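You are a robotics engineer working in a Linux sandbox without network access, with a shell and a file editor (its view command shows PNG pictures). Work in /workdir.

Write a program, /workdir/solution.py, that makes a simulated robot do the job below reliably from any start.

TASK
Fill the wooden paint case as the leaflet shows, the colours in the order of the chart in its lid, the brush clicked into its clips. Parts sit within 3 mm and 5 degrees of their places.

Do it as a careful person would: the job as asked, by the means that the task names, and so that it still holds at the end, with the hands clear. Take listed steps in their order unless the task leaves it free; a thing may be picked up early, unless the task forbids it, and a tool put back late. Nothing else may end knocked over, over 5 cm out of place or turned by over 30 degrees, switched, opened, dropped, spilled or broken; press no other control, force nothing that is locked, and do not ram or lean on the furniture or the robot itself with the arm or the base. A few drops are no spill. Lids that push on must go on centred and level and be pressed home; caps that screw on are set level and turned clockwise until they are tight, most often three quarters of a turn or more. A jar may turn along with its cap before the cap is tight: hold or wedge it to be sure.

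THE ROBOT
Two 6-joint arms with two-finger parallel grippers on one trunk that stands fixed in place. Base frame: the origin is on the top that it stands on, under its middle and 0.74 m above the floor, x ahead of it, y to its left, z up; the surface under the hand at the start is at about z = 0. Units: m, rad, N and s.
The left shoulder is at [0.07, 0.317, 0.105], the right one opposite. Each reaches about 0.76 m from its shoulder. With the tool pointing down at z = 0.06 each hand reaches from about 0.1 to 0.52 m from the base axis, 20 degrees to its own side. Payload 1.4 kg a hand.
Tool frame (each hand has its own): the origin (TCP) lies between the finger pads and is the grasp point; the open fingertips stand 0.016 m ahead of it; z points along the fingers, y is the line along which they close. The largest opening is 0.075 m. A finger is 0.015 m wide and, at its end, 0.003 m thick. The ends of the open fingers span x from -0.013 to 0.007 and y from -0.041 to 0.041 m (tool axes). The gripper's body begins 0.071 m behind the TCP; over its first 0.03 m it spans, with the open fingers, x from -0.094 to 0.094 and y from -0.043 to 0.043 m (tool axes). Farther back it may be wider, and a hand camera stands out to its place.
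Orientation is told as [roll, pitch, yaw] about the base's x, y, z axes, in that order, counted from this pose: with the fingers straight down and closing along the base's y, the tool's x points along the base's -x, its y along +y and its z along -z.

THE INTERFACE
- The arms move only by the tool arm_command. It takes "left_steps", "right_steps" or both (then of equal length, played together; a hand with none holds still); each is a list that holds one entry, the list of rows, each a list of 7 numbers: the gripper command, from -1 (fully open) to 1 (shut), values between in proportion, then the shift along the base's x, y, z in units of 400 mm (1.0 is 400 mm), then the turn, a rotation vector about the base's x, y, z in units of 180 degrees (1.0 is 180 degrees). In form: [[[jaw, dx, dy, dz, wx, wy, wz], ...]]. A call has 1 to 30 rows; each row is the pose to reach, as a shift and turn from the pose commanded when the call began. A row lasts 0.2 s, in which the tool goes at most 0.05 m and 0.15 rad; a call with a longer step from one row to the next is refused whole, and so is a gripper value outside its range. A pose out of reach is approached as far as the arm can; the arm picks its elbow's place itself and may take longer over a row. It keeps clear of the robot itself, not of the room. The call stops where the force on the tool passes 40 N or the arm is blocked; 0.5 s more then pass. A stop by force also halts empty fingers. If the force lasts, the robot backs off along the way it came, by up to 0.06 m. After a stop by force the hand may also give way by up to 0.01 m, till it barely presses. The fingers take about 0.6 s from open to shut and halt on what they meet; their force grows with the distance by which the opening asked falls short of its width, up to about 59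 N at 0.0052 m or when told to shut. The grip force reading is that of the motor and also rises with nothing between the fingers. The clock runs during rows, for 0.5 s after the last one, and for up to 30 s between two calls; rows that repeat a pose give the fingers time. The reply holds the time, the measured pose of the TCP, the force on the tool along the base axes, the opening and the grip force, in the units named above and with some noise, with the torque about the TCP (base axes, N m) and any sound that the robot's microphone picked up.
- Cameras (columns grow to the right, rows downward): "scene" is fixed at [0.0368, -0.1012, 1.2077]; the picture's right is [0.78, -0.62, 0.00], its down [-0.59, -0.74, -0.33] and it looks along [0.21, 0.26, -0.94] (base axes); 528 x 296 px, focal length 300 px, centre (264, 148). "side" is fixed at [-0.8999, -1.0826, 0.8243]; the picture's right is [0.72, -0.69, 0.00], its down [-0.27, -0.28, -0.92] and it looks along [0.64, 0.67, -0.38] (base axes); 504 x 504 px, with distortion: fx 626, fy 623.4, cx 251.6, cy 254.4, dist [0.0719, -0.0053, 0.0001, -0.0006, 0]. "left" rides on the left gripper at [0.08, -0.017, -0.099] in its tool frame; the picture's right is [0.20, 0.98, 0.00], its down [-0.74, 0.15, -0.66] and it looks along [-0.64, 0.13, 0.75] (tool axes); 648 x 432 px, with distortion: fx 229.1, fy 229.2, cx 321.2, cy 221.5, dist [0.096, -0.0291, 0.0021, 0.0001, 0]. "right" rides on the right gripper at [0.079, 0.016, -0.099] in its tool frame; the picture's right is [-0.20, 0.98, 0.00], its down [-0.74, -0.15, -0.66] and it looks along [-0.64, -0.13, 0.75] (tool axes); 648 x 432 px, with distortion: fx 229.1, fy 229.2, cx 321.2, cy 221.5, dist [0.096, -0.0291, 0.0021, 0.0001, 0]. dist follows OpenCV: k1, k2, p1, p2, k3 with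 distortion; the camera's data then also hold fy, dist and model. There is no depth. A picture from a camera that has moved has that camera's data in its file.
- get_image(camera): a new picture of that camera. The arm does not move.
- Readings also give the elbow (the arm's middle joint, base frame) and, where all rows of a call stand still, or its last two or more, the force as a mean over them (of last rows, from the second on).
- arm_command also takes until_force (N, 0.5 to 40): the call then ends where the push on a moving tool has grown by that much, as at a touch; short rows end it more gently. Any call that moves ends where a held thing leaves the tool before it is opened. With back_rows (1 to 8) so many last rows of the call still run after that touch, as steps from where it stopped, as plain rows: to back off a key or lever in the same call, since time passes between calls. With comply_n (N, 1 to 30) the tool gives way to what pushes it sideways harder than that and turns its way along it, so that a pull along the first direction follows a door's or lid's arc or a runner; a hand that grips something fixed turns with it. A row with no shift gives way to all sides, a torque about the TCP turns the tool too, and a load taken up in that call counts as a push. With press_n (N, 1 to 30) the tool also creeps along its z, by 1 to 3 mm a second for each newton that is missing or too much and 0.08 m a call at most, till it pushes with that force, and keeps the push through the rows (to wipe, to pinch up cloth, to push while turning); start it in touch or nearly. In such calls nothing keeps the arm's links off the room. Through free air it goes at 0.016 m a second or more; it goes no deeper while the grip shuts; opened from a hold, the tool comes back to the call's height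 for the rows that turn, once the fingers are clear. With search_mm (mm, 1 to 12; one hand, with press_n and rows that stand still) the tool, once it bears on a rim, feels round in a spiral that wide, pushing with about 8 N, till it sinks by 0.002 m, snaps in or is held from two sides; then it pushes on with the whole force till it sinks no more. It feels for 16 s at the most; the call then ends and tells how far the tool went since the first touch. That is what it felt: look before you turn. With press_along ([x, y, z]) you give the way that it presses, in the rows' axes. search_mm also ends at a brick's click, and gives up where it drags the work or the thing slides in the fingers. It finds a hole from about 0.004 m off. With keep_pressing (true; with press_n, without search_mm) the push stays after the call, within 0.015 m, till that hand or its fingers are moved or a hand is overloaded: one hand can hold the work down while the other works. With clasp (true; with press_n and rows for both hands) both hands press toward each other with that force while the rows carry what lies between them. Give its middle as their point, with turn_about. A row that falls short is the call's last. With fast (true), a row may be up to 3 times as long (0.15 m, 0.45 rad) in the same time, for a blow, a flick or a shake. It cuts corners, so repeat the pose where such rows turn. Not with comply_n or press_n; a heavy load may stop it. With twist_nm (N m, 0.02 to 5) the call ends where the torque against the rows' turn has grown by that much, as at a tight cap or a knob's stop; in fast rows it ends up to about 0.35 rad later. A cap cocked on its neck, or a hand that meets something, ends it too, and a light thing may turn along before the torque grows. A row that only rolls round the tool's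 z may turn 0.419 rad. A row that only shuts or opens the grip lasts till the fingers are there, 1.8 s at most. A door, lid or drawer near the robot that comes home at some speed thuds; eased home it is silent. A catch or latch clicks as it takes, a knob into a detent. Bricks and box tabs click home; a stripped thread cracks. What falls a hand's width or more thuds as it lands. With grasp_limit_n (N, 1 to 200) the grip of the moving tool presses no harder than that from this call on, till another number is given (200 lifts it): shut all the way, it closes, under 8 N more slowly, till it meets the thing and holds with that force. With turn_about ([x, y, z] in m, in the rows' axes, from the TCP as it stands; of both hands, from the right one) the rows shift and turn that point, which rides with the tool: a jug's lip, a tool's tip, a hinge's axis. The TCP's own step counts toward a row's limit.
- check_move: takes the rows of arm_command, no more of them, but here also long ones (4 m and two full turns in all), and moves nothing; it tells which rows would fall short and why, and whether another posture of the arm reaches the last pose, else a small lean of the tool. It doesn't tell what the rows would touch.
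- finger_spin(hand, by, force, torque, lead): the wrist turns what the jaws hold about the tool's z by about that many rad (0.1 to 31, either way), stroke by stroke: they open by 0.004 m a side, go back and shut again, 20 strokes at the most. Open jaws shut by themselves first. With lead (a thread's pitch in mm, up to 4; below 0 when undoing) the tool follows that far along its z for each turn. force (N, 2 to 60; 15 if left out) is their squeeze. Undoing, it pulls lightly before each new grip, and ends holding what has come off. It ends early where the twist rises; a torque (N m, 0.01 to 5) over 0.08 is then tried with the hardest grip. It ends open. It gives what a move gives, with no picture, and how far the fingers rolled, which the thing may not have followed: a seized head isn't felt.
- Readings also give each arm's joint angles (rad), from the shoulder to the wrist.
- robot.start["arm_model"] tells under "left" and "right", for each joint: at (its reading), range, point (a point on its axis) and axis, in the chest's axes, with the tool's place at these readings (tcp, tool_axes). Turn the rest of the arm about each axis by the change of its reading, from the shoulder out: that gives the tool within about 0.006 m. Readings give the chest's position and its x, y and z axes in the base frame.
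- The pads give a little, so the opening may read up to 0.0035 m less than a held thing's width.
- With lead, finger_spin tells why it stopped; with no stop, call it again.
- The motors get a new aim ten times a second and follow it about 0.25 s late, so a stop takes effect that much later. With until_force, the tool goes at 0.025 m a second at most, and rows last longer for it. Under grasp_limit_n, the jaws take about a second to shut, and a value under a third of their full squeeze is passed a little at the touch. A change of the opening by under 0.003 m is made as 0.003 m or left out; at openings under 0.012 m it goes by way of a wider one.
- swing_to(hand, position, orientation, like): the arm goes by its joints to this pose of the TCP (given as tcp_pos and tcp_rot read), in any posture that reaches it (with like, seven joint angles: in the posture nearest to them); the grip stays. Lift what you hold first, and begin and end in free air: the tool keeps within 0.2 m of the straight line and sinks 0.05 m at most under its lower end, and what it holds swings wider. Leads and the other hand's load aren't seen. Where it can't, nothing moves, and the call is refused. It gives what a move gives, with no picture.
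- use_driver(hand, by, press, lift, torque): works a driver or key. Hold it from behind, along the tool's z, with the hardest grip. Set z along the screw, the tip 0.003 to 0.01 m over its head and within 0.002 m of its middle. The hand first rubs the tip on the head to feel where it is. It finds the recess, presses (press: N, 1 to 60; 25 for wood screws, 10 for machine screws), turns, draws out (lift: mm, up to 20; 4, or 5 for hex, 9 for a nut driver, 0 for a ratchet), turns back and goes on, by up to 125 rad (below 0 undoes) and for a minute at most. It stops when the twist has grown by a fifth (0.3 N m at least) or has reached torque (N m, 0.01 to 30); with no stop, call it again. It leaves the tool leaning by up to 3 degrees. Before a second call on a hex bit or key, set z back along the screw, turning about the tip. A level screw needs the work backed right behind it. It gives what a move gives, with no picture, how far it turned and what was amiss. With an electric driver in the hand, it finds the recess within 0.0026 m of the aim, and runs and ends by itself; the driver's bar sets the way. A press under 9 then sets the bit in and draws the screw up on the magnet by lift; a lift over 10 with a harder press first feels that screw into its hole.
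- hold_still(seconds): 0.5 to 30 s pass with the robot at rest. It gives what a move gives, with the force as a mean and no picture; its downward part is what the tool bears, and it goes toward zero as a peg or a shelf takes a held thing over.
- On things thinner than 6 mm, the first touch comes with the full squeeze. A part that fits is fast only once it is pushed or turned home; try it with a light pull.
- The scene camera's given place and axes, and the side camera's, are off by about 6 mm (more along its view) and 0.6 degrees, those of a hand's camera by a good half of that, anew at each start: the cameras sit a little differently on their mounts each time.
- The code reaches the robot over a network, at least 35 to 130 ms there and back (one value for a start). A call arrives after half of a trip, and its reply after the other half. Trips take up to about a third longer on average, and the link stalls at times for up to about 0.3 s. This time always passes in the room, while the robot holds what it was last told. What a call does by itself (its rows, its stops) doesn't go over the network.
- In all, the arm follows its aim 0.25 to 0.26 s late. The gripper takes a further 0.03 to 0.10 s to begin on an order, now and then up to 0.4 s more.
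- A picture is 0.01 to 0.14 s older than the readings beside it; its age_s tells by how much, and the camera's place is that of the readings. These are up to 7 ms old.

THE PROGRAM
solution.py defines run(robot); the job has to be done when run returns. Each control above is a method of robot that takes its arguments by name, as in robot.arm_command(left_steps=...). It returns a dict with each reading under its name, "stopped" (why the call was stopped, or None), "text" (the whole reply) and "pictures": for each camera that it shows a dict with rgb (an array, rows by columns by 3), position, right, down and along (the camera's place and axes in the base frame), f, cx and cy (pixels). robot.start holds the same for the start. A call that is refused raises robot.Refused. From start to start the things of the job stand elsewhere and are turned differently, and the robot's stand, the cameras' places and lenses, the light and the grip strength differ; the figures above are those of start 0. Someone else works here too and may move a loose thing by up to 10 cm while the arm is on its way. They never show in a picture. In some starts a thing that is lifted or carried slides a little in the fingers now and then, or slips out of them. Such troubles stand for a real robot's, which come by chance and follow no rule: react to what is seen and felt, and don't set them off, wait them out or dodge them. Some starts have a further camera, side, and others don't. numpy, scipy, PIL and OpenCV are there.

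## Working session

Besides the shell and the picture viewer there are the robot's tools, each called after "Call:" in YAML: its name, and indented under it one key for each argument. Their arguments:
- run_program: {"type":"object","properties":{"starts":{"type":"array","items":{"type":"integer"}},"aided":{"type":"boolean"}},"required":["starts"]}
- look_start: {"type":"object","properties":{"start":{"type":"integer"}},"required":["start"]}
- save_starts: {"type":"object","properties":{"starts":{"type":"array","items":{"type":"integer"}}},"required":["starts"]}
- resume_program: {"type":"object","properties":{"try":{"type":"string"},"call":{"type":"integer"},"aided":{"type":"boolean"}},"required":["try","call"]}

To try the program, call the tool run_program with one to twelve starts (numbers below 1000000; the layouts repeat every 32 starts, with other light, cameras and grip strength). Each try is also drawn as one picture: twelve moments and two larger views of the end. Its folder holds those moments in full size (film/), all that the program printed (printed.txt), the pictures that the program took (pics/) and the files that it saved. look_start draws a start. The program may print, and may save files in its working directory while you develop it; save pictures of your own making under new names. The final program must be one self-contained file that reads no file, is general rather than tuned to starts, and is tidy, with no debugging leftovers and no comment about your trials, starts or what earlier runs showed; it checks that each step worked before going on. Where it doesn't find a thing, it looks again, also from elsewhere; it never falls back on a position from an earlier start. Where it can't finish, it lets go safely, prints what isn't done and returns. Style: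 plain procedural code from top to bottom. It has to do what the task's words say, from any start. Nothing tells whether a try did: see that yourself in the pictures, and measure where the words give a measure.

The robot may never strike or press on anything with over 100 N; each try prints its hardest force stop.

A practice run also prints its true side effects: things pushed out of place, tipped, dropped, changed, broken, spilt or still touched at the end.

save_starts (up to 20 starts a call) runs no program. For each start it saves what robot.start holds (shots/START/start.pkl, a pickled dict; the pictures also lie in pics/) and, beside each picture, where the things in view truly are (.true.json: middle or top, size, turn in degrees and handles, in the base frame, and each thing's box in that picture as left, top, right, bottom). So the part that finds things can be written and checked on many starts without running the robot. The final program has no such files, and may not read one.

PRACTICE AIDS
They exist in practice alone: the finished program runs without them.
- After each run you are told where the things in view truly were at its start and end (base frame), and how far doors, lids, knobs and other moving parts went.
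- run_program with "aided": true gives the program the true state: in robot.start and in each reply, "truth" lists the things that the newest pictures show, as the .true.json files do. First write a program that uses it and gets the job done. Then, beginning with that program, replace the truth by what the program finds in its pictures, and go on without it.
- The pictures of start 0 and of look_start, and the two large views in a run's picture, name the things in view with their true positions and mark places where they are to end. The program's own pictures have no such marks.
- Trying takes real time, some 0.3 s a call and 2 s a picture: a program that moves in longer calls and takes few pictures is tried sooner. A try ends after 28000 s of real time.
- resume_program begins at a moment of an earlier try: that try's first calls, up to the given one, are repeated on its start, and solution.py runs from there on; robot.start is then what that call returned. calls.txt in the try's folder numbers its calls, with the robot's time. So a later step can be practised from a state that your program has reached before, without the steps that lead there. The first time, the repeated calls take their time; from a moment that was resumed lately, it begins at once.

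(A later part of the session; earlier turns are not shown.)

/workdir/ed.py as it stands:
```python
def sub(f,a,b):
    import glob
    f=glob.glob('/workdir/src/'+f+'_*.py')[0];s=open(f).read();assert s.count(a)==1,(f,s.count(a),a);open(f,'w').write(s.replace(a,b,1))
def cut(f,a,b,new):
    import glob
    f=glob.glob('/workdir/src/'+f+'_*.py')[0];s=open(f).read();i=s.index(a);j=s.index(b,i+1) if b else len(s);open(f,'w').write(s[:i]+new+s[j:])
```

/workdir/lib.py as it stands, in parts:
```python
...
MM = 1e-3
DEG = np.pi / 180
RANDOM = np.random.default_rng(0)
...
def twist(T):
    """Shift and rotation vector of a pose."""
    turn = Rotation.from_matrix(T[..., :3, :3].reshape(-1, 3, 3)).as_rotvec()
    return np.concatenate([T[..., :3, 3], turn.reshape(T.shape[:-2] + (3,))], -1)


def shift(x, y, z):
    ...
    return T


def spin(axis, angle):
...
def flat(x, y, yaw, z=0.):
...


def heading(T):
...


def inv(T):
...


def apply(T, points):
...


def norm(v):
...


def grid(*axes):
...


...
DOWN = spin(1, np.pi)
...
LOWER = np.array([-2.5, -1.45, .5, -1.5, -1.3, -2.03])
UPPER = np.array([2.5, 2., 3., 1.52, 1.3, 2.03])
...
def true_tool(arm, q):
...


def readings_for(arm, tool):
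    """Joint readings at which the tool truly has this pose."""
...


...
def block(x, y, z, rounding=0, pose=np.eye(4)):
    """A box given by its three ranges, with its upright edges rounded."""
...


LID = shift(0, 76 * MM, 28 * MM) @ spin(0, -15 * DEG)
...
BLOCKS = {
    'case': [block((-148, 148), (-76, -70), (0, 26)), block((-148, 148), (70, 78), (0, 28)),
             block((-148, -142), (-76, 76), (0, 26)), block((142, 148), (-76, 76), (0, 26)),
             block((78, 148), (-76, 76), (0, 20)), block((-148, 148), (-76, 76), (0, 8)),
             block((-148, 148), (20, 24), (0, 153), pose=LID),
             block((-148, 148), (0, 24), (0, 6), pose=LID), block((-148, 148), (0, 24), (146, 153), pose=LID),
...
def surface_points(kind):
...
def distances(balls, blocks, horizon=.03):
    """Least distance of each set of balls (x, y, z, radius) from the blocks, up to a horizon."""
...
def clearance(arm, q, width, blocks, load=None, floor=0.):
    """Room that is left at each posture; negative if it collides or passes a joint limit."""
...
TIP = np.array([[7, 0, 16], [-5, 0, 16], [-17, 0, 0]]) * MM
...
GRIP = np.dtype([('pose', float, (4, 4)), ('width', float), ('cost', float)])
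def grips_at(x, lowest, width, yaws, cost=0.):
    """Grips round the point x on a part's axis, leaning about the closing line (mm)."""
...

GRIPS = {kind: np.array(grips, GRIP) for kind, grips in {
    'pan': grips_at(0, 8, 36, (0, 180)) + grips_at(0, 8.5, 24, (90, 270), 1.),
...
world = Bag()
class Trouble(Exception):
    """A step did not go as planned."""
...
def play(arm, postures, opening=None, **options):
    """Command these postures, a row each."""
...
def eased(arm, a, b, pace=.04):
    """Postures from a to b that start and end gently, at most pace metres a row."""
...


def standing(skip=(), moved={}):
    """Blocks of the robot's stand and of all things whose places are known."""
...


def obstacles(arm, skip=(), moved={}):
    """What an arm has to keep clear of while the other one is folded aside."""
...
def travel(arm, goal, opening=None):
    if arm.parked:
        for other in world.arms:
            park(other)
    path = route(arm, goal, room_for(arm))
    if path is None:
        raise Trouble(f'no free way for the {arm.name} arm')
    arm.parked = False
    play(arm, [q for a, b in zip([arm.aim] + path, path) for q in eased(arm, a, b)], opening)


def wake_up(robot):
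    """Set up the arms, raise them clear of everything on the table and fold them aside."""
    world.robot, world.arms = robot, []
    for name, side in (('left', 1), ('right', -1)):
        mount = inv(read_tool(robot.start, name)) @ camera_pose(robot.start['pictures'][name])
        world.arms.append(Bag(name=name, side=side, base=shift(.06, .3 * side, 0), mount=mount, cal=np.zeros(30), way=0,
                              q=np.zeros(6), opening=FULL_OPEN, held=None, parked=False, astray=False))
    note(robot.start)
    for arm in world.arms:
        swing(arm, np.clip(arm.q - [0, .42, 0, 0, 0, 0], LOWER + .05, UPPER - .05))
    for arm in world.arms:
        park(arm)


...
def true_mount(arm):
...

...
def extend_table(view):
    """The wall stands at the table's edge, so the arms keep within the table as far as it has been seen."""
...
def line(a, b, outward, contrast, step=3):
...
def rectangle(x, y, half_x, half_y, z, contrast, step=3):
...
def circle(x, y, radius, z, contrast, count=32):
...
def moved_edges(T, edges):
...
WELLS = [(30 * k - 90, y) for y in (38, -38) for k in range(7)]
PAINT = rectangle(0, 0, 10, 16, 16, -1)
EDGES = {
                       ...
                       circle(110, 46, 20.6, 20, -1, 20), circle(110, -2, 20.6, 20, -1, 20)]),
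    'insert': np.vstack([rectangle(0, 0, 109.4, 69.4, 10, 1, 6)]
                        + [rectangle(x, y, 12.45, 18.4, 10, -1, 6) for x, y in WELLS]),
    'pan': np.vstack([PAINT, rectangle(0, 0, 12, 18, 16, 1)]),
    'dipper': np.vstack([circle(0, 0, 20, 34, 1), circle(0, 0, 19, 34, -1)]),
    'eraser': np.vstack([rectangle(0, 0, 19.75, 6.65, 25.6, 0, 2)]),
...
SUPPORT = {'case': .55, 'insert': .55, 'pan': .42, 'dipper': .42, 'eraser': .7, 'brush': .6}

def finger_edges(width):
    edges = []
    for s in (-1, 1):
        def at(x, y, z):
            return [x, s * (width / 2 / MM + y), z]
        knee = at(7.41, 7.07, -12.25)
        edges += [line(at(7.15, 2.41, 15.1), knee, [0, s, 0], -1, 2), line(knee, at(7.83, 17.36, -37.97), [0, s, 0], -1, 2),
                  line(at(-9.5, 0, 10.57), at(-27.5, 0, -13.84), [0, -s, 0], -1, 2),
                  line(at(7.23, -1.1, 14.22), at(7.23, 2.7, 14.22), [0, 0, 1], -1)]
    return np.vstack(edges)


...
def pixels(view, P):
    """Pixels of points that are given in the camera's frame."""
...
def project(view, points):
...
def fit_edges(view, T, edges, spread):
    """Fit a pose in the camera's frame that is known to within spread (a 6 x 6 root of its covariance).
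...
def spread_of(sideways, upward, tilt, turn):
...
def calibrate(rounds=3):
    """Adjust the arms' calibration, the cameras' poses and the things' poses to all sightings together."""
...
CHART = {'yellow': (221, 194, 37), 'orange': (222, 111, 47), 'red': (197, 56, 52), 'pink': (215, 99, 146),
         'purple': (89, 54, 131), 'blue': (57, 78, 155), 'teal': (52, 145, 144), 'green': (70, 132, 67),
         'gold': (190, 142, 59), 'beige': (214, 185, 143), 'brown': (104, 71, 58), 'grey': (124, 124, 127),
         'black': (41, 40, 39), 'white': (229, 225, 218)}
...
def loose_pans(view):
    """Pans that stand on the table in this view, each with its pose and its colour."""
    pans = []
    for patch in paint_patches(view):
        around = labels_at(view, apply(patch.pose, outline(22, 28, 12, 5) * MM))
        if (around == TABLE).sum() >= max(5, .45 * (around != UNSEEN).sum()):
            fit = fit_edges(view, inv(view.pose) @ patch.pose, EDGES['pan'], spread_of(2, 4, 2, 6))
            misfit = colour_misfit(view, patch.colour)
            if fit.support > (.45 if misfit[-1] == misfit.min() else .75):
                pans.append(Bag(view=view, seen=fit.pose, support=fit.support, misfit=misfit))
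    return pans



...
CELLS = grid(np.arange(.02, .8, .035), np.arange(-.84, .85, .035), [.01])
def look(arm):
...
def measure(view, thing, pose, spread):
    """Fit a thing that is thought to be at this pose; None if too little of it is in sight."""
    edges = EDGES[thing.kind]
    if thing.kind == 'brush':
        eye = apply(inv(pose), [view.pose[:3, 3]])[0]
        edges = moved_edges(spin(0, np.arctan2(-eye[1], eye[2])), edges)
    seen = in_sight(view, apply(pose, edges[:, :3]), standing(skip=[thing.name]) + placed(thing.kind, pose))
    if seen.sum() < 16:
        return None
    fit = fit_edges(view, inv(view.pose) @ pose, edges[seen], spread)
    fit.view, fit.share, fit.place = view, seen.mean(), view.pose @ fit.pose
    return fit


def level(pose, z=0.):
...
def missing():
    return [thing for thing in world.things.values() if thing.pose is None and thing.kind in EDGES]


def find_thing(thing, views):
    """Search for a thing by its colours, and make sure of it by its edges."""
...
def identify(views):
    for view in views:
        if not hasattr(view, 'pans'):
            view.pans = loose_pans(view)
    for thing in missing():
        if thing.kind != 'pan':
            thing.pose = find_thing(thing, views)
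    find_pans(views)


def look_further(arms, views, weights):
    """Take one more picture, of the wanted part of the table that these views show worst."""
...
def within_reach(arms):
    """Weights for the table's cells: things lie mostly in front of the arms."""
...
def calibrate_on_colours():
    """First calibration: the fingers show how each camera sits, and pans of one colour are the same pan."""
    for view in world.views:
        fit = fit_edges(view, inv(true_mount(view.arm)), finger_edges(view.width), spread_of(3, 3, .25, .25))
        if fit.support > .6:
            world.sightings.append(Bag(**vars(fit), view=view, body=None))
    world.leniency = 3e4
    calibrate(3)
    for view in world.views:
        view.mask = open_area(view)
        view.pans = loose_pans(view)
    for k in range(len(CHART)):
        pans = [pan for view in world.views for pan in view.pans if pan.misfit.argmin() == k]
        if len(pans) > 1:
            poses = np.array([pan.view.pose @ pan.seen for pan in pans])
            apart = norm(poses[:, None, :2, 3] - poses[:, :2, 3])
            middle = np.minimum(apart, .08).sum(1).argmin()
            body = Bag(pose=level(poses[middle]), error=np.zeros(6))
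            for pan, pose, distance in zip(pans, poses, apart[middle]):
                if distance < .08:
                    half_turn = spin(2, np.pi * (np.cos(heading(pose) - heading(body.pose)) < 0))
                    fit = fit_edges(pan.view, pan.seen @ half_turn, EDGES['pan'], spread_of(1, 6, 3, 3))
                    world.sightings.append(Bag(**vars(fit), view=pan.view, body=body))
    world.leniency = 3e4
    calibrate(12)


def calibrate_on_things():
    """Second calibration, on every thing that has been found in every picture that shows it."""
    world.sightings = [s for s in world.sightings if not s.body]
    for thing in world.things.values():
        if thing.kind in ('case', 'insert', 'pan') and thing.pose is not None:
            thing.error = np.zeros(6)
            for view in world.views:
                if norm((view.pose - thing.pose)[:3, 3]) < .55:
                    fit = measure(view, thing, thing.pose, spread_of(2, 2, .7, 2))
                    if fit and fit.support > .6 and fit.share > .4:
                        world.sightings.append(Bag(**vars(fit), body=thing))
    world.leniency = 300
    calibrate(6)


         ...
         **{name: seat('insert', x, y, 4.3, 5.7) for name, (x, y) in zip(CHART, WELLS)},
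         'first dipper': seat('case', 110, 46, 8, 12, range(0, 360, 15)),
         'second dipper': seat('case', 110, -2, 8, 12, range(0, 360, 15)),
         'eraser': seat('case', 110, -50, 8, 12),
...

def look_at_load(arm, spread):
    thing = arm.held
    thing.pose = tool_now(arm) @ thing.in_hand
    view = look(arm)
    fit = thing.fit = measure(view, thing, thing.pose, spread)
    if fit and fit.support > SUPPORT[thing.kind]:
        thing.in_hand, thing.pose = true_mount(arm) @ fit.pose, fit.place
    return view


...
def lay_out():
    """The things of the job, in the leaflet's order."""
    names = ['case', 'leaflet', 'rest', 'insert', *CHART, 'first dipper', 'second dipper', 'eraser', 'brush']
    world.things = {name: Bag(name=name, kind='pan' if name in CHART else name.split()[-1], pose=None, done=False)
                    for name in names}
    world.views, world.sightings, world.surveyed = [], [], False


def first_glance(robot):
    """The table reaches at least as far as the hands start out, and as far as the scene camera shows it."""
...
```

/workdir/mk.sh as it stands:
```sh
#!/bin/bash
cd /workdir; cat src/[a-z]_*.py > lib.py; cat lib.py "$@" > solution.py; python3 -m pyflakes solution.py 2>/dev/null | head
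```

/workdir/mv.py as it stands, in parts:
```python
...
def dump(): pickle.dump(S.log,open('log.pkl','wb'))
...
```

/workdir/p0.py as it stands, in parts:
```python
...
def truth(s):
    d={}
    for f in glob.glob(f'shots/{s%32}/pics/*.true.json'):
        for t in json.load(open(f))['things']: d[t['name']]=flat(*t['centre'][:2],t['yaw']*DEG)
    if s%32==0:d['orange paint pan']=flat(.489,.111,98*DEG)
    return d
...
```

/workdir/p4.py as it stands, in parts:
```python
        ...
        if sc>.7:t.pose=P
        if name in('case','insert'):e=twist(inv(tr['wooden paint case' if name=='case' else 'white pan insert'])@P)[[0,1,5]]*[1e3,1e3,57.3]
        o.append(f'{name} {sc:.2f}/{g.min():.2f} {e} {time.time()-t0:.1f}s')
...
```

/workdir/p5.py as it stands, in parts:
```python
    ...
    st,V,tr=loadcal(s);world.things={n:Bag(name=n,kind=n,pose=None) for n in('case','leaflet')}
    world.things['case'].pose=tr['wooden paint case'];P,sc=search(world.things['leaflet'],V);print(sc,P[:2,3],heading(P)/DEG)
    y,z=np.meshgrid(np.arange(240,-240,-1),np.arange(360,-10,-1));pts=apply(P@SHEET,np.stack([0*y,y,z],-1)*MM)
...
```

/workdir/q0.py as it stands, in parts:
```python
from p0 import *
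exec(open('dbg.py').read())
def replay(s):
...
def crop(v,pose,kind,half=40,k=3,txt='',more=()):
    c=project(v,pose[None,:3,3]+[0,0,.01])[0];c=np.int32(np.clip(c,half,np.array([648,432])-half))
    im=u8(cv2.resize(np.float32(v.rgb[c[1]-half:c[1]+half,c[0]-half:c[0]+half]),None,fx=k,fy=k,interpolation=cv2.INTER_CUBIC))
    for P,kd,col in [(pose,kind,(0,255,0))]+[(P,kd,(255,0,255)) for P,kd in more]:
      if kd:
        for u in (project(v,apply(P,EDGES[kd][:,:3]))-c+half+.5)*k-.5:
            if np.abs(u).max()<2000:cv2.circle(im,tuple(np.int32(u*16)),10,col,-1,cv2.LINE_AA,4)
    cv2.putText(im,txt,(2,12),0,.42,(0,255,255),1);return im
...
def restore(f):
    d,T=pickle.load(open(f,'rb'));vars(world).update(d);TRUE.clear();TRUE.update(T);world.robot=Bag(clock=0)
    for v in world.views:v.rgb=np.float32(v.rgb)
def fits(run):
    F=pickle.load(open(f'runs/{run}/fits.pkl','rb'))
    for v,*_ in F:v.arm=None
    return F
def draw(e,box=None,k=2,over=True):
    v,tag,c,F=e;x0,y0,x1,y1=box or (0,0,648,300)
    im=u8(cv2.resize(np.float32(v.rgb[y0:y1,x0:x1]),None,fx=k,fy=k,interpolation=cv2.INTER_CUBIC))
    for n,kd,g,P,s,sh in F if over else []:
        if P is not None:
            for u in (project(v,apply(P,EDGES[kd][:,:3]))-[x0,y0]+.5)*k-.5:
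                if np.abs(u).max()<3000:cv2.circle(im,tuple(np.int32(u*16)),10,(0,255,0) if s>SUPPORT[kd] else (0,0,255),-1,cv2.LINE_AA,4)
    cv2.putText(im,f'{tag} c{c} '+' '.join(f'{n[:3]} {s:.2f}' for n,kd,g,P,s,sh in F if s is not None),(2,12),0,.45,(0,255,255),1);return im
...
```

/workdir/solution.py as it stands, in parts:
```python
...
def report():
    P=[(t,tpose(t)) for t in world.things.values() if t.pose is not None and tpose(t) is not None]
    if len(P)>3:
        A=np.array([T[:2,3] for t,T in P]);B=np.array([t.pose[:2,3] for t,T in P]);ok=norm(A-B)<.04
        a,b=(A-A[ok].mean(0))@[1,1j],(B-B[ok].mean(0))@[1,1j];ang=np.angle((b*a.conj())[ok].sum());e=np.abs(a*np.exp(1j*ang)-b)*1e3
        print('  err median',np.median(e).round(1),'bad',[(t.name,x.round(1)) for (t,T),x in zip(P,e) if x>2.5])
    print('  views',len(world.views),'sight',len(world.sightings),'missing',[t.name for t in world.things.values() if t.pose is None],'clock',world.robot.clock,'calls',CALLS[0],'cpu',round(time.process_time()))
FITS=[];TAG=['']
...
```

View /workdir/v/a.png

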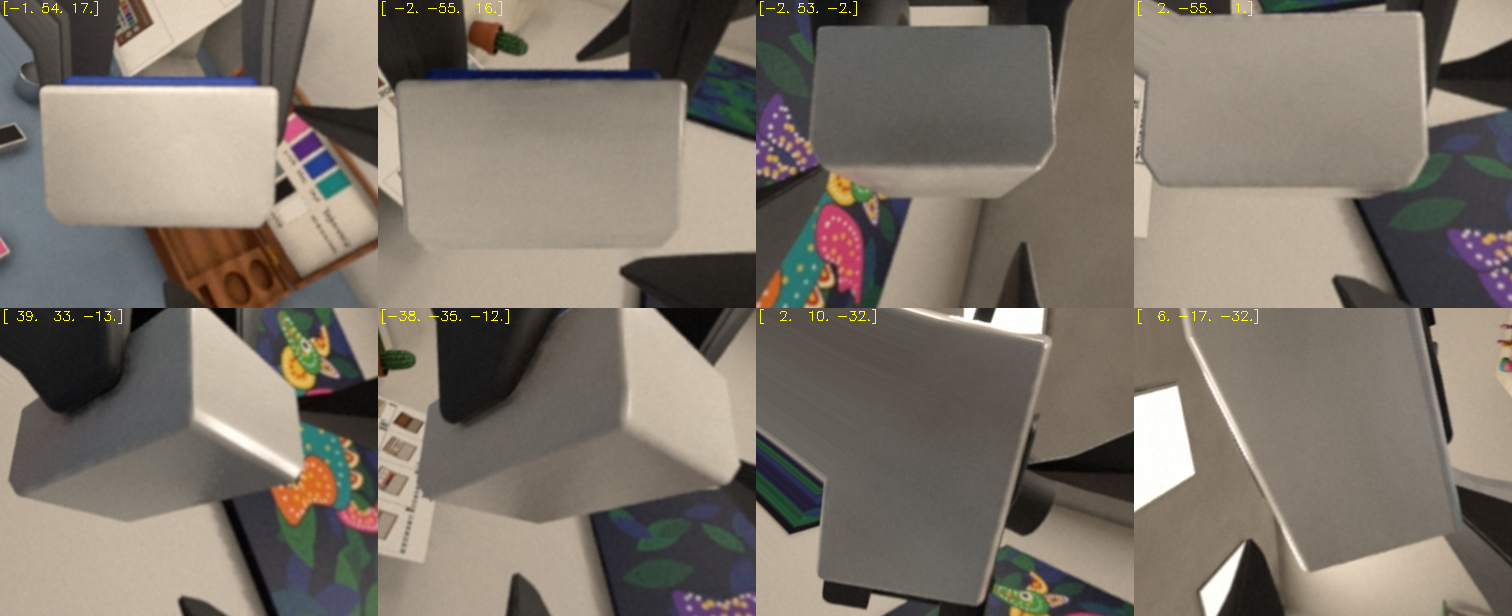

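```bash
cd /workdir
python3 - <<'E'
from ed import *
cut('f',"PAINT = rect","    'insert': np.vstack",'''SWATCHES = [(30 * k - 122, z) for z in (114.7, 51.2) for k in range(7)]
CHART_PLANE = LID @ shift(0, 20.6 * MM, 0) @ spin(0, 90.35 * DEG)
EDGES = {
    'case': np.vstack([rectangle(0, 0, 148, 76, 26, 0, 7), rectangle(0, 0, 142.3, 70.1, 26, -1, 7),
                       line([78, -70, 19.5], [78, 70, 19.5], [-1, 0, 0], 1, 6), rectangle(110, -50, 20.6, 7.6, 19.5, -1, 5),
                       circle(110, 46, 20.6, 19.5, -1, 20), circle(110, -2, 20.6, 19.5, -1, 20)]
                      + [moved_edges(CHART_PLANE, rectangle(x, z, 12.4, 19.7, 0, -1, 9)) for x, z in SWATCHES[:13]]),
''')
sub('f',"    'pan': np.vstack([PAINT, rectangle(0, 0, 12, 18, 16, 1)]),\n","")
sub('f','''def finger_edges(width):''','''def edges_of(kind, seen):
    """A thing's edges when it has this pose in the camera's frame; outlines change with the side it is seen from."""
    eye = inv(seen)[:3, 3]
    if kind == 'brush':
        return moved_edges(spin(0, np.arctan2(-eye[1], eye[2])), EDGES[kind])
    if kind != 'pan':
        return EDGES[kind]
    edges = []
    for k, (x, y) in enumerate([(12, 18), (18, 12)] * 2):
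        side = spin(2, k * np.pi / 2)
        _, out, up = eye @ side[:3, :3] / MM - [0, y, 15]
        z = 15 if out > 0 else 15.9
        edges.append(moved_edges(side, line([2 - x, y - 2, z], [x - 2, y - 2, z], [0, 1, 0], -1)))
        if out > -up:
            edges.append(moved_edges(side, line([-x, y, 14.8], [x, y, 14.8], [0, 1, 0], 1)))
    return np.vstack(edges)


def finger_edges(width):''')
sub('g','''            fit = fit_edges(view, inv(view.pose) @ patch.pose, EDGES['pan'], spread_of(2, 4, 2, 6))''','''            seen = inv(view.pose) @ patch.pose
            fit = fit_edges(view, seen, edges_of('pan', seen), spread_of(2, 4, 2, 6))''')
cut('h',"    edges = EDGES[thing.kind]","    seen = in_sight","    edges = edges_of(thing.kind, inv(view.pose) @ pose)\n")
sub('h',"thing.kind in EDGES","thing.kind in SUPPORT")
sub('h','''                    half_turn = spin(2, np.pi * (np.cos(heading(pose) - heading(body.pose)) < 0))
                    fit = fit_edges(pan.view, pan.seen @ half_turn, EDGES['pan'], spread_of(1, 6, 3, 3))''','''                    seen = pan.seen @ spin(2, np.pi * (np.cos(heading(pose) - heading(body.pose)) < 0))
                    fit = fit_edges(pan.view, seen, edges_of('pan', seen), spread_of(1, 6, 3, 3))''')
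cut('h',"def calibrate_on_things():",None,'''def contents():
    return [thing for thing in world.things.values() if thing.done]


def set_pose(thing, pose):
    """The case and what sits in it move as one."""
    group = [world.things['case']] + contents()
    change = pose @ inv(thing.pose)
    for other in group if any(thing is member for member in group) else [thing]:
        other.pose = change @ other.pose


def lose(thing):
    thing.last, thing.pose, thing.body = thing.pose, None, None


def add_sightings(view, spread):
    """Note where this view shows the things that stand on the table; returns those that should be in it but are not."""
    gone = []
    for thing in world.things.values():
        if thing.kind in SUPPORT and thing.pose is not None and not thing.done and not thing.held:
            far = norm((view.pose - thing.pose)[:3, 3])
            if thing.body is None and thing.kind in ('case', 'insert', 'pan') and abs(thing.pose[2, 3]) < .004:
                thing.body = Bag(pose=level(thing.pose), error=np.zeros(6))
            fit = far < .55 and measure(view, thing, thing.body.pose if thing.body else thing.pose, spread)
            if fit and thing.body and fit.support > .6 and fit.share > .3:
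                world.sightings.append(Bag(**vars(fit), body=thing.body))
            elif fit and fit.support < .7 * SUPPORT[thing.kind] and fit.share > .7 and far < .26:
                gone.append(thing)
    return gone


def recalibrate(rounds):
    calibrate(rounds)
    for thing in world.things.values():
        if thing.body:
            set_pose(thing, thing.body.pose)


def calibrate_on_things():
    """Second calibration, on every thing that has been found in every picture that shows it."""
    world.sightings, world.leniency = [s for s in world.sightings if not s.body], 300
    for thing in world.things.values():
        thing.body = None
    for view in world.views:
        add_sightings(view, spread_of(2, 2, .7, 2))
    recalibrate(6)


def learn_from(view):
    """Refine the calibration on a picture taken at work, and notice things that have been moved."""
    world.views.append(view)
    gone = add_sightings(view, spread_of(3, 3, .7, 2))
    if len(world.views) > 60:
        old = world.views.pop(30)
        world.sightings = [s for s in world.sightings if s.view is not old]
    world.leniency = 100
    recalibrate(3)
    view.pose = true_tool(view.arm, view.q) @ true_mount(view.arm)
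    for thing in gone:
        lose(thing)
    if gone:
        identify([view])


def survey():
    """Calibrate the arms and find all things."""
    for arm in world.arms:
        views = []
        for _ in range(9):
            look_further([arm], views, within_reach([arm]) * (CELLS[:, 1] * arm.side > -.2))
            world.views += views[-1:]
    calibrate_on_colours()
    for view in world.views:
        extend_table(view)
    leaflet = world.things['leaflet']
    for attempt in range(10):
        for name in CHART:
            world.things[name].pose = None
        identify(world.views)
        if leaflet.pose is None:
            leaflet.pose = find_thing(leaflet, world.views)
        world.surveyed = world.things['case'].pose is not None and (leaflet.pose is not None or attempt > 3)
        calibrate_on_things()
        if world.surveyed and not missing():
            break
        look_further(world.arms, world.views, within_reach(world.arms))


def seek(thing):
    """Look for a thing that is lost: round its last place first, and then all over the table."""
    views, weights = [], within_reach(world.arms)
    if thing.last is not None:
        weights = .03 * weights + np.exp(-(norm(CELLS - thing.last[:3, 3]) / .1) ** 2)
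    for _ in range(8):
        if thing.pose is None:
            look_further(world.arms, views, weights)
            identify(views)
''')
sub('h','''        if thing.kind != 'pan':
            thing.pose = find_thing(thing, views)
''','''        pose = None if thing.kind == 'pan' else find_thing(thing, views)
        if pose is not None:
            thing.pose = pose if thing.last is None else thing.last
            set_pose(thing, pose)
            if thing.kind == 'brush' and pose[2, 3] > .01:
                world.things['rest'].pose = level(pose)
''')
sub('z',"pose=None, done=False)\n","pose=None,\n                              last=None, body=None, held=False, done=False)\n")
cut('c',"GRIPS = {",None,'''def rough_grips(kind):
    """Grips from any side that hold a part just well enough to set it down elsewhere."""
    _, half, rounding = BLOCKS[kind][0]
    yaw, lean, roll = grid(np.arange(0, 1 if rounding else 180, 15), np.arange(-48, 61, 12), np.arange(-24, 25, 6)).T * DEG
    T = spin(2, yaw) @ spin(0, roll) @ spin(1, lean) @ DOWN
    s, c = np.abs(np.sin(yaw)) + 1e-9, np.abs(np.cos(yaw)) + 1e-9
    width = 2 * np.min([half[0] * s + half[1] * c, (half[0] + .012 * c) / s, (half[1] + .012 * s) / c], 0)
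    width = width * np.cos(roll) + .008 * np.abs(np.sin(roll))
    rise = (width + .008) / 2 * np.abs(np.sin(roll))
    height = np.maximum(.001 + rise, 2 * half[2] - .012 - rise)
    pad = apply(T, [[0, 0, .012]])[:, 0]
    grips = np.zeros(len(T), GRIP)
    grips['pose'] = shift(-pad[:, 0], -pad[:, 1], height - apply(T, TIP)[..., 2].min(1)) @ T
    grips['width'], grips['cost'] = width, (lean / .5) ** 2 + (roll / .15) ** 2 + 6 * s * c
    return grips[height + rise < 2 * half[2] - .004]


GRIPS = {kind: np.array(grips, GRIP) for kind, grips in {
    'pan': grips_at(0, 8, 36, [0]) + grips_at(0, 8.5, 24, [90], .7),
    'insert': grips_at(30, 14, 15, (0, 180), .7) + grips_at(30, 14, 16, (90, 270)),
    'dipper': grips_at(0, 20, 40, [0]),
    'eraser': grips_at(0, 16, 14, [0]) + grips_at(0, 16, 40, [90], .3),
    'brush': grips_at(0, -7, 8, (0, 180)),
}.items()}
# The turns that leave a part looking the same, and how hard it is held (N).
TURNS = {kind: spin(2, np.arange(0, 360, step) * DEG)
         for kind, step in {'pan': 180, 'insert': 180, 'dipper': 15, 'eraser': 180, 'brush': 360}.items()}
SQUEEZE = {'pan': 20, 'insert': 35, 'dipper': 15, 'eraser': 15, 'brush': 40}
''')
E
cat > src/i_plan.py <<'E'


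# ---------------------------------------------------------------- planning how a part gets to its place

HOVER = .035
PICK_GAP, PLACE_GAP = .008, .003
LIFTS = np.array([0, .01, .022, HOVER])
HOME, AGAINST, DIPPED, READY, ABOVE = range(5)


def seat(kind, parent, place, leads, tilt, ready, dip, turn=0):
    """The ways into a place in the parent (mm, degrees), each as the poses from HOME to ABOVE and one for drawing back.

    The places have hardly any play. So a part comes down short of its place with its leading end
    tilted in, slides on until that end meets the wall, and levels out along that wall.
    """
    stages = np.array([[1, 0, 0], [2.5, dip, 1], [-2.5, dip, 1], [-2.5, ready, 1], [-2.5, HOVER / MM, 1], [0, 25, 0]])
    stages = shift(stages[:, 0] * MM * (tilt > 0), 0, stages[:, 1] * MM) @ spin(1, stages[:, 2] * tilt * DEG)
    home = flat(place[0] * MM, place[1] * MM, 0, place[2] * MM)
    return Bag(parent=parent, home=home @ spin(2, turn * DEG),
               paths=np.array([home @ spin(2, lead * DEG) @ stages @ spin(2, (turn - lead) * DEG) @ same
                               for lead in leads for same in TURNS[kind]]))


SEATS = {'insert': seat('insert', 'case', (-32, 0, 8), [180], 1, 23, 11),
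         **{name: seat('pan', 'insert', (x, y, 4.3), (90, 270), 8, 11.5, 3.5) for name, (x, y) in zip(CHART, WELLS)},
         'first dipper': seat('dipper', 'case', (110, 46, 8), (0, 90, 180, 270), 8, 17.5, 10),
         'second dipper': seat('dipper', 'case', (110, -2, 8), (0, 90, 180, 270), 8, 17.5, 10),
         'eraser': seat('eraser', 'case', (110, -50, 8), (0, 180), 8, 17.5, 9),
         'brush': seat('brush', 'insert', (0, 0, 26.5), [0], 0, 12, 8, turn=180)}


def along(way, distance):
    return shift(*np.moveaxis(way * distance, -1, 0))


def strain(arm, tools, widths, blocks):
    """Cost of each series of tool poses: it rises near obstacles and joint limits, and is infinite beyond them."""
    widths = np.broadcast_to(widths, tools.shape[:-3])
    cost = np.zeros(widths.shape)
    for stage in np.moveaxis(tools, -3, 0):
        live = np.isfinite(cost)
        q = readings_for(arm, stage[live])
        room, margin = clearance(arm, q, widths[live], blocks), np.minimum(q - LOWER, UPPER - q).min(-1)
        here = 3 * np.exp(-np.abs(room) / .002) + 3 * np.exp(-np.abs(margin) / .04) + np.abs(q[:, 4])
        cost[live] = np.maximum(cost[live], np.where((room > 0) & (margin > .015), here, np.inf))
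    return cost


def ways_out(tools):
    """Straight up, or back along the fingers."""
    return np.stack([np.broadcast_to([0., 0., 1.], tools.shape[:-2] + (3,)), -tools[..., :3, 2]])


def pick_costs(arm, thing, poses, grips, blocks):
    """Costs of picking the part up, by way out, pose, turn and grip; and the tool poses."""
    tools = poses[:, None, None] @ TURNS[thing.kind][:, None] @ grips['pose']
    series = along(ways_out(tools)[..., None, :], LIFTS[:, None]) @ tools[..., None, :, :]
    return strain(arm, series, grips['width'] + PICK_GAP, blocks) + grips['cost'], tools


def put_costs(arm, paths, grips, blocks):
    """Costs of following each path with each grip."""
    return strain(arm, paths[:, None] @ grips['pose'][:, None], grips['width'] + PLACE_GAP, blocks)


def seat_paths(thing):
    place = SEATS[thing.name]
    return world.things[place.parent].pose @ place.paths


def seat_costs(arm, thing):
    return put_costs(arm, seat_paths(thing), GRIPS[thing.kind], obstacles(arm, [thing.name])).min(0)


def free_spots(thing):
    """Paths down to some free spots of the table, and what it costs to take the part on from each to its seat."""
    reach = np.min([norm(CELLS - arm.base[:3, 3]) for arm in world.arms], 0)
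    cells = RANDOM.permutation(CELLS[(reach > .17) & (reach < .45) & (CELLS[:, 0] > .12) & (np.abs(CELLS[:, 1]) < .5)])
    yaws = np.arange(0, 360 / len(TURNS[thing.kind]), 30) * DEG
    poses = flat(cells[:, :1], cells[:, 1:2], yaws, .004 * (thing.kind == 'brush'))
    points = apply(poses, surface_points(thing.kind))
    blocks = standing([thing.name]) + [block((-160, 160), (-135, 0), (0, 30), pose=world.things['case'].pose)]
    room = distances(np.concatenate([points, 0 * points[..., :1]], -1), blocks)
    poses = poses.reshape(-1, 4, 4)[np.argsort(-room.ravel(), kind='stable')[:min((room > .012).sum(), 20 * len(yaws))]]
    onward = 40 + 100 * norm((poses - seat_paths(thing)[0, HOME])[:, :2, 3])
    for arm in world.arms:
        to_seat = seat_costs(arm, thing)
        useful = np.argsort(to_seat + GRIPS[thing.kind]['cost'])[:min(8, np.isfinite(to_seat).sum())]
        if len(useful) and len(poses):
            cost = pick_costs(arm, thing, poses, GRIPS[thing.kind][useful], obstacles(arm, [thing.name]))[0]
            onward = np.minimum(onward, (cost + to_seat[useful]).min((0, 2, 3)))
    return shift(0, 0, LIFTS) @ poses[:, None], onward


def best_pick(thing, grips, later_costs):
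    """The cheapest way to pick the part up, given what it costs to go on with each grip; None if there is none."""
    best = None
    for arm in world.arms:
        pose = level(thing.pose, thing.pose[2, 3])
        cost, tools = pick_costs(arm, thing, pose[None], grips, obstacles(arm, [thing.name]))
        least = cost.min((0, 1, 2))
        useful = np.argsort(least)[:min(30, np.isfinite(least).sum())]
        if len(useful):
            cost = cost[..., useful] + later_costs(arm, useful)
            way, _, turn, k = np.unravel_index(cost.argmin(), cost.shape)
            if cost.min() < (best.cost if best else np.inf):
                tool = tools[0, turn, useful[k]]
                best = Bag(arm=arm, cost=cost.min(), hold=inv(pose) @ tool, width=grips['width'][useful[k]], way=ways_out(tool)[way])
    return best


def plan_pick(thing, direct=True):
    """Take the part straight to its seat if that is easy enough, or else to a spot where it can be gripped anew."""
    grips = GRIPS[thing.kind]
    pick = best_pick(thing, grips, lambda arm, useful: seat_costs(arm, thing)[useful]) if direct else None
    if pick:
        pick.spots = None
        if pick.cost < 7:
            return pick
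    paths, onward = free_spots(thing)

    def by_spot(arm, useful):
        put = put_costs(arm, (paths[:, None] @ TURNS[thing.kind][:, None]).reshape(-1, len(LIFTS), 4, 4), grips[useful],
                        obstacles(arm, [thing.name]))
        return (put + np.repeat(onward, len(TURNS[thing.kind]))[:, None]).min(0, initial=np.inf) + 3

    detour = best_pick(thing, grips, by_spot)
    if not pick and not detour and thing.kind in ('pan', 'dipper', 'eraser'):
        grips = rough_grips(thing.kind)
        detour = best_pick(thing, grips, by_spot)
    if detour and (not pick or detour.cost < pick.cost):
        pick, pick.spots = detour, (paths, onward)
    return pick
E
cat > src/j_handle.py <<'E'


# ---------------------------------------------------------------- handling the parts

def tool_now(arm):
    return true_tool(arm, arm.q)


def steer(arm, tools, pace=.012):
    """Move through true tool poses, allowing for the joints' lag."""
    aims = [arm.aim] + [np.clip(readings_for(arm, tool) + arm.lag, LOWER - .01, UPPER + .01) for tool in tools]
    return play(arm, [q for a, b in zip(aims, aims[1:]) for q in eased(arm, a, b, pace)] + aims[-1:])


def reach(arm, tool, tolerance=1.5 * MM):
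    """Bring the tool to a pose in free air."""
    for _ in range(4):
        arm.lag = np.clip(arm.aim - arm.q, -.03, .03)
        steer(arm, [tool])
        if norm(twist(inv(tool) @ tool_now(arm))[:3]) < tolerance:
            break
    arm.lag = np.clip(arm.aim - arm.q, -.03, .03)


def set_jaws(arm, opening, **options):
    play(arm, [arm.aim] * 3, opening, **options)


def locate(view, thing, spread=spread_of(2, 1.5, .5, 2)):
    """Bring a thing's pose up to date; tells whether the picture bears it out."""
    fit = thing.pose is not None and measure(view, thing, thing.pose, spread)
    if fit and fit.support > SUPPORT[thing.kind]:
        set_pose(thing, fit.place)
        return True
    return False


def look_at_load(arm, *spreads):
    """Take a picture and measure how the part sits in the fingers."""
    thing, view = arm.held, look(arm)
    thing.pose = tool_now(arm) @ thing.in_hand
    fits = [fit for fit in (measure(view, thing, thing.pose, spread) for spread in spreads) if fit]
    if fits:
        fit = max(fits, key=lambda fit: fit.support + .1 * (fit is fits[0]))
        if fit.support > SUPPORT[thing.kind]:
            thing.in_hand, thing.pose = true_mount(arm) @ fit.pose, fit.place
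    return view


def pick_up(thing, pick):
    arm = pick.arm

    def tool(distance):
        return along(pick.way, distance) @ level(thing.pose, thing.pose[2, 3]) @ pick.hold

    travel(arm, readings_for(arm, tool(HOVER)), pick.width + PICK_GAP)
    planned, view = thing.pose, look(arm)
    learn_from(view)
    if not locate(view, thing, spread_of(3, 2, .5, 4)):
        if thing.pose is not None:
            lose(thing)
        identify([view])
        raise Trouble(f'the {thing.name} is not where it was')
    if norm(twist(inv(planned) @ thing.pose) * [1, 1, 0, 0, 0, .05]) > .012:
        raise Trouble(f'the {thing.name} has been moved')
    reach(arm, tool(.016))
    if not locate(look(arm), thing):
        raise Trouble(f'the {thing.name} is out of sight')
    reach(arm, tool(0))
    set_jaws(arm, 0, grasp_limit_n=SQUEEZE[thing.kind])
    thing.body = None
    if arm.width < .003:
        raise Trouble(f'the {thing.name} is not between the fingers')
    arm.held, thing.held, thing.in_hand = thing, True, inv(tool_now(arm)) @ thing.pose
    thing.in_hand[1, 3] = inv(pick.hold)[1, 3]
    steer(arm, [along(pick.way, HOVER) @ tool_now(arm)], .02)


def held_grip(arm):
    return np.array([(inv(arm.held.in_hand), arm.width + .001, 0)], GRIP)


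def let_go(arm):
    """Open as far as there is room, and draw back."""
    thing, tool = arm.held, tool_now(arm)
    blocks = obstacles(arm, [thing.name])
    widths = arm.width + .001 + np.array([PLACE_GAP, .005, .008, .012])
    room = clearance(arm, np.tile(np.clip(arm.q, LOWER, UPPER), (len(widths), 1)), widths, blocks)
    set_jaws(arm, widths[max(0, (room > .0015).sum() - 1)])
    arm.held, thing.held, thing.pose = None, False, tool @ thing.in_hand
    steer(arm, [shift(0, 0, HOVER) @ tool])


def set_down(arm, spots):
    """Stand the part on the table, where it can be gripped anew."""
    thing, (paths, onward) = arm.held, spots
    paths = (paths[:, None] @ TURNS[thing.kind][:, None]).reshape(-1, len(LIFTS), 4, 4)
    cost = put_costs(arm, paths, held_grip(arm), obstacles(arm, [thing.name]))[:, 0] + np.repeat(onward, len(TURNS[thing.kind]))
    if not np.isfinite(cost).any():
        raise Trouble(f'there is nowhere to set the {thing.name} down')
    tools = paths[cost.argmin()] @ inv(thing.in_hand)
    travel(arm, readings_for(arm, tools[-1]))
    reach(arm, tools[1])
    steer(arm, [shift(0, 0, -.001) @ tools[0]], .005)
    let_go(arm)
    thing.pose, view = paths[cost.argmin(), 0], look(arm)
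    if not locate(view, thing, spread_of(3, 2, .5, 5)):
        lose(thing)
        identify([view])


def put_in(arm):
    """Put the part into its seat; False if this grip doesn't get it there."""
    thing = arm.held
    parent = world.things[SEATS[thing.name].parent]
    cost = put_costs(arm, seat_paths(thing), held_grip(arm), obstacles(arm, [thing.name]))[:, 0]
    if not np.isfinite(cost).any():
        return False

    def tool(stage):
        return seat_paths(thing)[cost.argmin(), stage] @ inv(thing.in_hand)

    travel(arm, readings_for(arm, tool(ABOVE)))
    view = look_at_load(arm, spread_of(1, 1, 1.5, 1.5), spread_of(3, 3, 8, 8))
    learn_from(view)
    if not locate(view, parent):
        raise Trouble(f'the {parent.name} is out of sight')
    for _ in range(4):
        reach(arm, tool(READY))
        locate(look_at_load(arm, spread_of(.7, .7, 1, 1)), parent, spread_of(1, 1, .3, .5))
        miss = twist(inv(tool(READY) @ thing.in_hand) @ thing.pose)
        if norm(miss[:2]) < 1.3 * MM:
            break
    steer(arm, [tool(DIPPED), tool(AGAINST), tool(HOME)], .004)
    look_at_load(arm, spread_of(.7, .7, 1, 1))
    let_go(arm)
    thing.pose = parent.pose @ SEATS[thing.name].home
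    check_seat(look(arm), thing)
    return True


def check_seat(view, thing):
    """Tell from a picture whether the part sits in its place."""
    place = SEATS[thing.name]
    parent = world.things[place.parent]
    locate(view, parent)
    home = parent.pose @ place.home
    fits = [fit for fit in (measure(view, thing, home, s) for s in (spread_of(.7, .7, 1, 1), spread_of(3, 3, 7, 5))) if fit]
    fit = max(fits, key=lambda fit: fit.support + .08 * (fit is fits[0]), default=None)
    thing.done = False
    if fit and fit.support > SUPPORT[thing.kind]:
        miss = twist(inv(home) @ fit.place)
        thing.done = norm(miss[:2]) < 2.5 * MM and abs(miss[2]) < 1.8 * MM and norm(miss[3:5]) < 4.5 * DEG
        thing.pose = home if thing.done else fit.place
    else:
        lose(thing)
E
python3 - <<'E'
from ed import *
sub('d',"q=np.zeros(6), opening","q=np.zeros(6), lag=np.zeros(6), opening")
sub('d',"for q in eased(arm, a, b)], opening)","for q in eased(arm, a, b)] + path[-1:], opening)")
E
cat > dbg.py <<'E'

import pickle,time
np.set_printoptions(precision=1,suppress=True,linewidth=170,legacy='1.25')
TRUE={};CALLS=[0];LOG=[];FITS=[];TAG=[''];JL=[]
def say(*a):LOG.append(' '.join(str(x) for x in a))
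class Spy:
    def __init__(s,r):s.r=r;s.start=r.start;s.Refused=r.Refused;s.keep(r.start);s.clock=0
    def keep(s,rep):
        for t in rep.get('truth') or []:TRUE[t['name']]=t
    def __getattr__(s,n):
        def f(**k):
            rep=getattr(s.r,n)(**k);CALLS[0]+=1;s.keep(rep);s.clock=rep.get('clock',s.clock)
            if 'sound' in rep.get('text','') or rep.get('stopped'):say('   !!',CALLS[0],rep.get('stopped'),[l for l in rep['text'].split('\n') if 'sound' in l])
            return rep
        return f
def tname(t):return {'case':'wooden paint case','insert':'white pan insert'}.get(t.name,t.name+' paint pan')
def tpose(t):
    x=TRUE.get(tname(t));return None if x is None else flat(*x['centre'][:2],x['yaw']*DEG,x['centre'][2]-{'case':.013,'insert':.0155,'pan':.008}[t.kind])
def mmdeg(T):return twist(T)*np.r_[[1e3]*3,[1/DEG]*3]
def slim(v):
    w=Bag(**{k:x for k,x in vars(v).items() if k not in('pans',)});w.rgb=v.rgb.astype(np.uint8);return w
def save(tag):
    d=dict(vars(world));d['robot']=None;R=[(v,v.rgb) for v in world.views]
    for v,r in R:v.rgb=r.astype(np.uint8)
    pickle.dump((d,TRUE),open(tag+'.pkl','wb'))
    for v,r in R:v.rgb=r
def report():
    P=[(t,tpose(t)) for t in world.things.values() if t.pose is not None and tpose(t) is not None]
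    if len(P)>3:
        A=np.array([T[:2,3] for t,T in P]);B=np.array([t.pose[:2,3] for t,T in P]);ok=norm(A-B)<.04
        a,b=(A-A[ok].mean(0))@[1,1j],(B-B[ok].mean(0))@[1,1j];ang=np.angle((b*a.conj())[ok].sum());e=np.abs(a*np.exp(1j*ang)-b)*1e3
        say('  err median',np.median(e).round(1),'bad',[(t.name,x.round(1)) for (t,T),x in zip(P,e) if x>2.5])
    say('  views',len(world.views),'missing',[t.name for t in world.things.values() if t.pose is None],'clock',world.robot.clock,'calls',CALLS[0],'cpu',round(time.process_time()))
def wrap(name):
    def deco(g):
        f=globals()[name];globals()[name]=lambda *a,**k:g(f,*a,**k)
    return deco
@wrap('measure')
def _(f,view,thing,pose,spread):
    r=f(view,thing,pose,spread)
    if TAG[0]:
        if not FITS or FITS[-1][0] is not view:FITS.append((view,TAG[0],CALLS[0],[]))
        FITS[-1][3].append((thing.name,thing.kind,inv(view.pose)@pose,r and r.pose,r and r.support,r and r.share));thing.dbg=r and (round(r.support,2),round(r.share,2))
    return r
@wrap('play')
def _(f,arm,*a,**k):
    r=f(arm,*a,**k);JL.append((CALLS[0],arm.name,arm.aim,arm.q,arm.force,np.array(r[arm.name+'_ft_torque']),arm.width));return r
@wrap('look_at_load')
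def _(f,arm,*s):
    t=arm.held;old=t.in_hand;v=f(arm,*s);H=seat_paths(t)[0,HOME];H=world.things[SEATS[t.name].parent].pose@SEATS[t.name].home
    rel=min((mmdeg(inv(H)@t.pose@S) for S in TURNS[t.kind]),key=lambda x:abs(x[5]))
    say('   c%d load'%CALLS[0],t.dbg,mmdeg(inv(old)@t.in_hand),'F',arm.force,'rel',rel);return v
@wrap('locate')
def _(f,view,thing,*a):
    old=thing.pose;r=f(view,thing,*a);say('   c%d loc'%CALLS[0],thing.name,getattr(thing,'dbg',0),mmdeg(inv(old)@thing.pose) if r else 'FAILED');return r
@wrap('lose')
def _(f,t):say('   LOST',t.name,getattr(t,'dbg',0));f(t)
@wrap('plan_pick')
def _(f,t,*a,**k):
    TAG[0]=t.name;t0=time.process_time();p=f(t,*a,**k)
    say(t.name,'call',CALLS[0],p and (p.arm.name,round(p.cost,1),'w',round(p.width*1e3),'lean',round(np.arccos(-p.hold[2,2])/DEG),'via spot' if p.spots else ''),'%.1fs'%(time.process_time()-t0));return p
@wrap('check_seat')
def _(f,view,t):
    f(view,t);par=world.things[SEATS[t.name].parent];F=[x for x in FITS[-1][3] if x[0]==t.name and x[3] is not None]
    say('   c%d seat'%CALLS[0],t.name,t.done,[(round(x[4],2),mmdeg(inv(x[2])@x[3])[:5]) for x in F].__repr__().replace('array',''),
        'TRUE',mmdeg(inv(tpose(par))@tpose(t))[[0,1,2,5]] if tpose(t) is not None and tpose(par) is not None else '')
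def finish():
    out=[]
    for v,tag,c,F in FITS:
        w=slim(v);w.hand=v.arm.name;w.arm=None;w.rgb=cv2.imencode('.jpg',w.rgb,[1,97,cv2.IMWRITE_JPEG_SAMPLING_FACTOR,cv2.IMWRITE_JPEG_SAMPLING_FACTOR_444])[1];w.mask=cv2.imencode('.png',w.mask)[1];w.labels=None;out.append((w,tag,c,F))
    pickle.dump(out,open('fits.pkl','wb'));pickle.dump(JL,open('joints.pkl','wb'));open('log.txt','w').write('\n'.join(LOG)+'\n')
E
cat > t4.py <<'E'
def run(robot):
    robot=Spy(robot);lay_out();first_glance(robot);wake_up(robot);survey();report();save('survey')
    try:
      for name in list(SEATS)[:-1]:
        thing=world.things[name]
        for attempt in range(3):
            if thing.pose is None:seek(thing)
            if thing.pose is None or thing.done:break
            pick=plan_pick(thing)
            if not pick:break
            pick_up(thing,pick);look_at_load(pick.arm,spread_of(1.5,1.5,2,3))
            if pick.spots or not put_in(pick.arm):set_down(pick.arm,pick.spots or free_spots(thing))
        if name=='insert' and not thing.done:break
      report();save('end')
    finally:finish()
E
./mk.sh dbg.py t4.py; python3 - <<'E'
s=open('/workdir/q0.py').read()
s=s.replace("    for v,*_ in F:v.arm=None\n","    for v,*_ in F:v.rgb=np.float32(cv2.imdecode(v.rgb,1));v.mask=cv2.imdecode(v.mask,0)\n")
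s=s.replace("(project(v,apply(P,EDGES[kd][:,:3]))-[x0,y0]+.5)","(pixels(v,apply(P,edges_of(kd,P)[:,:3]))-[x0,y0]+.5)").replace("apply(P,EDGES[kd][:,:3])","apply(P,edges_of(kd,inv(v.pose)@P)[:,:3])")
s=s.replace("exec(open('dbg.py').read())","exec(open('dbg.py').read().split('def wrap')[0]);say=print")
s=s.replace("    for v in world.views:v.rgb=np.float32(v.rgb)","    for v in world.views:v.rgb=np.float32(v.rgb)\n    for t in world.things.values():vars(t).update({k:x for k,x in dict(last=None,body=None,held=False).items() if not hasattr(t,k)})")
open('/workdir/q0.py','w').write(s)
E
python3 - <<'E'
from q0 import *
restore('runs/009_start19/survey.pkl');calibrate_on_things();report()
for n,pl in list(SEATS.items()):
    t=world.things[n];t0=time.time();p=plan_pick(t);print(n,p and (p.arm.name,round(p.cost,1),p.width,round(np.arccos(-p.hold[2,2])/DEG),bool(p.spots)),round(time.time()-t0,1),end='; ')
    t.pose=world.things[pl.parent].pose@pl.home;t.done=True
E
```

```text
  err median 0.3 bad []
  views 18 missing [] clock 0 calls 0 cpu 3
insert ('right', 2.5, 0.016, 40, False) 0.1; yellow ('left', 2.4, 0.024, 16, False) 0.1; orange ('left', 6.1, 0.024, 40, False) 0.1; red ('left', 5.1, 0.024, 32, False) 0.1; pink ('left', 5.6, 0.024, 32, False) 0.1; purple ('left', 5.4, 0.024, 32, False) 0.1; blue ('right', 6.2, 0.024, 40, False) 0.1; teal ('left', 8.9, 0.036000000000000004, 0, True) 3.7; green ('left', 1.2, 0.036000000000000004, 0, False) 0.2; gold ('left', 1.2, 0.036000000000000004, 0, False) 0.1; beige ('left', 1.4, 0.036000000000000004, 8, False) 0.1; brown ('left', 1.8, 0.036000000000000004, 8, False) 0.2; grey ('left', 1.9, 0.036000000000000004, 16, False) 0.1; black ('left', 2.6, 0.036000000000000004, 24, False) 0.2; white ('left', 3.3, 0.036000000000000004, 32,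 False) 0.2; first dipper ('right', 2.4, 0.04, 40, False) 0.6; second dipper ('right', 2.0, 0.04, 24, False) 0.7; eraser ('right', 0.7, 0.014, 8, False) 0.2; brush ('left', 2.6, 0.008, 8, False) 0.1; 
```

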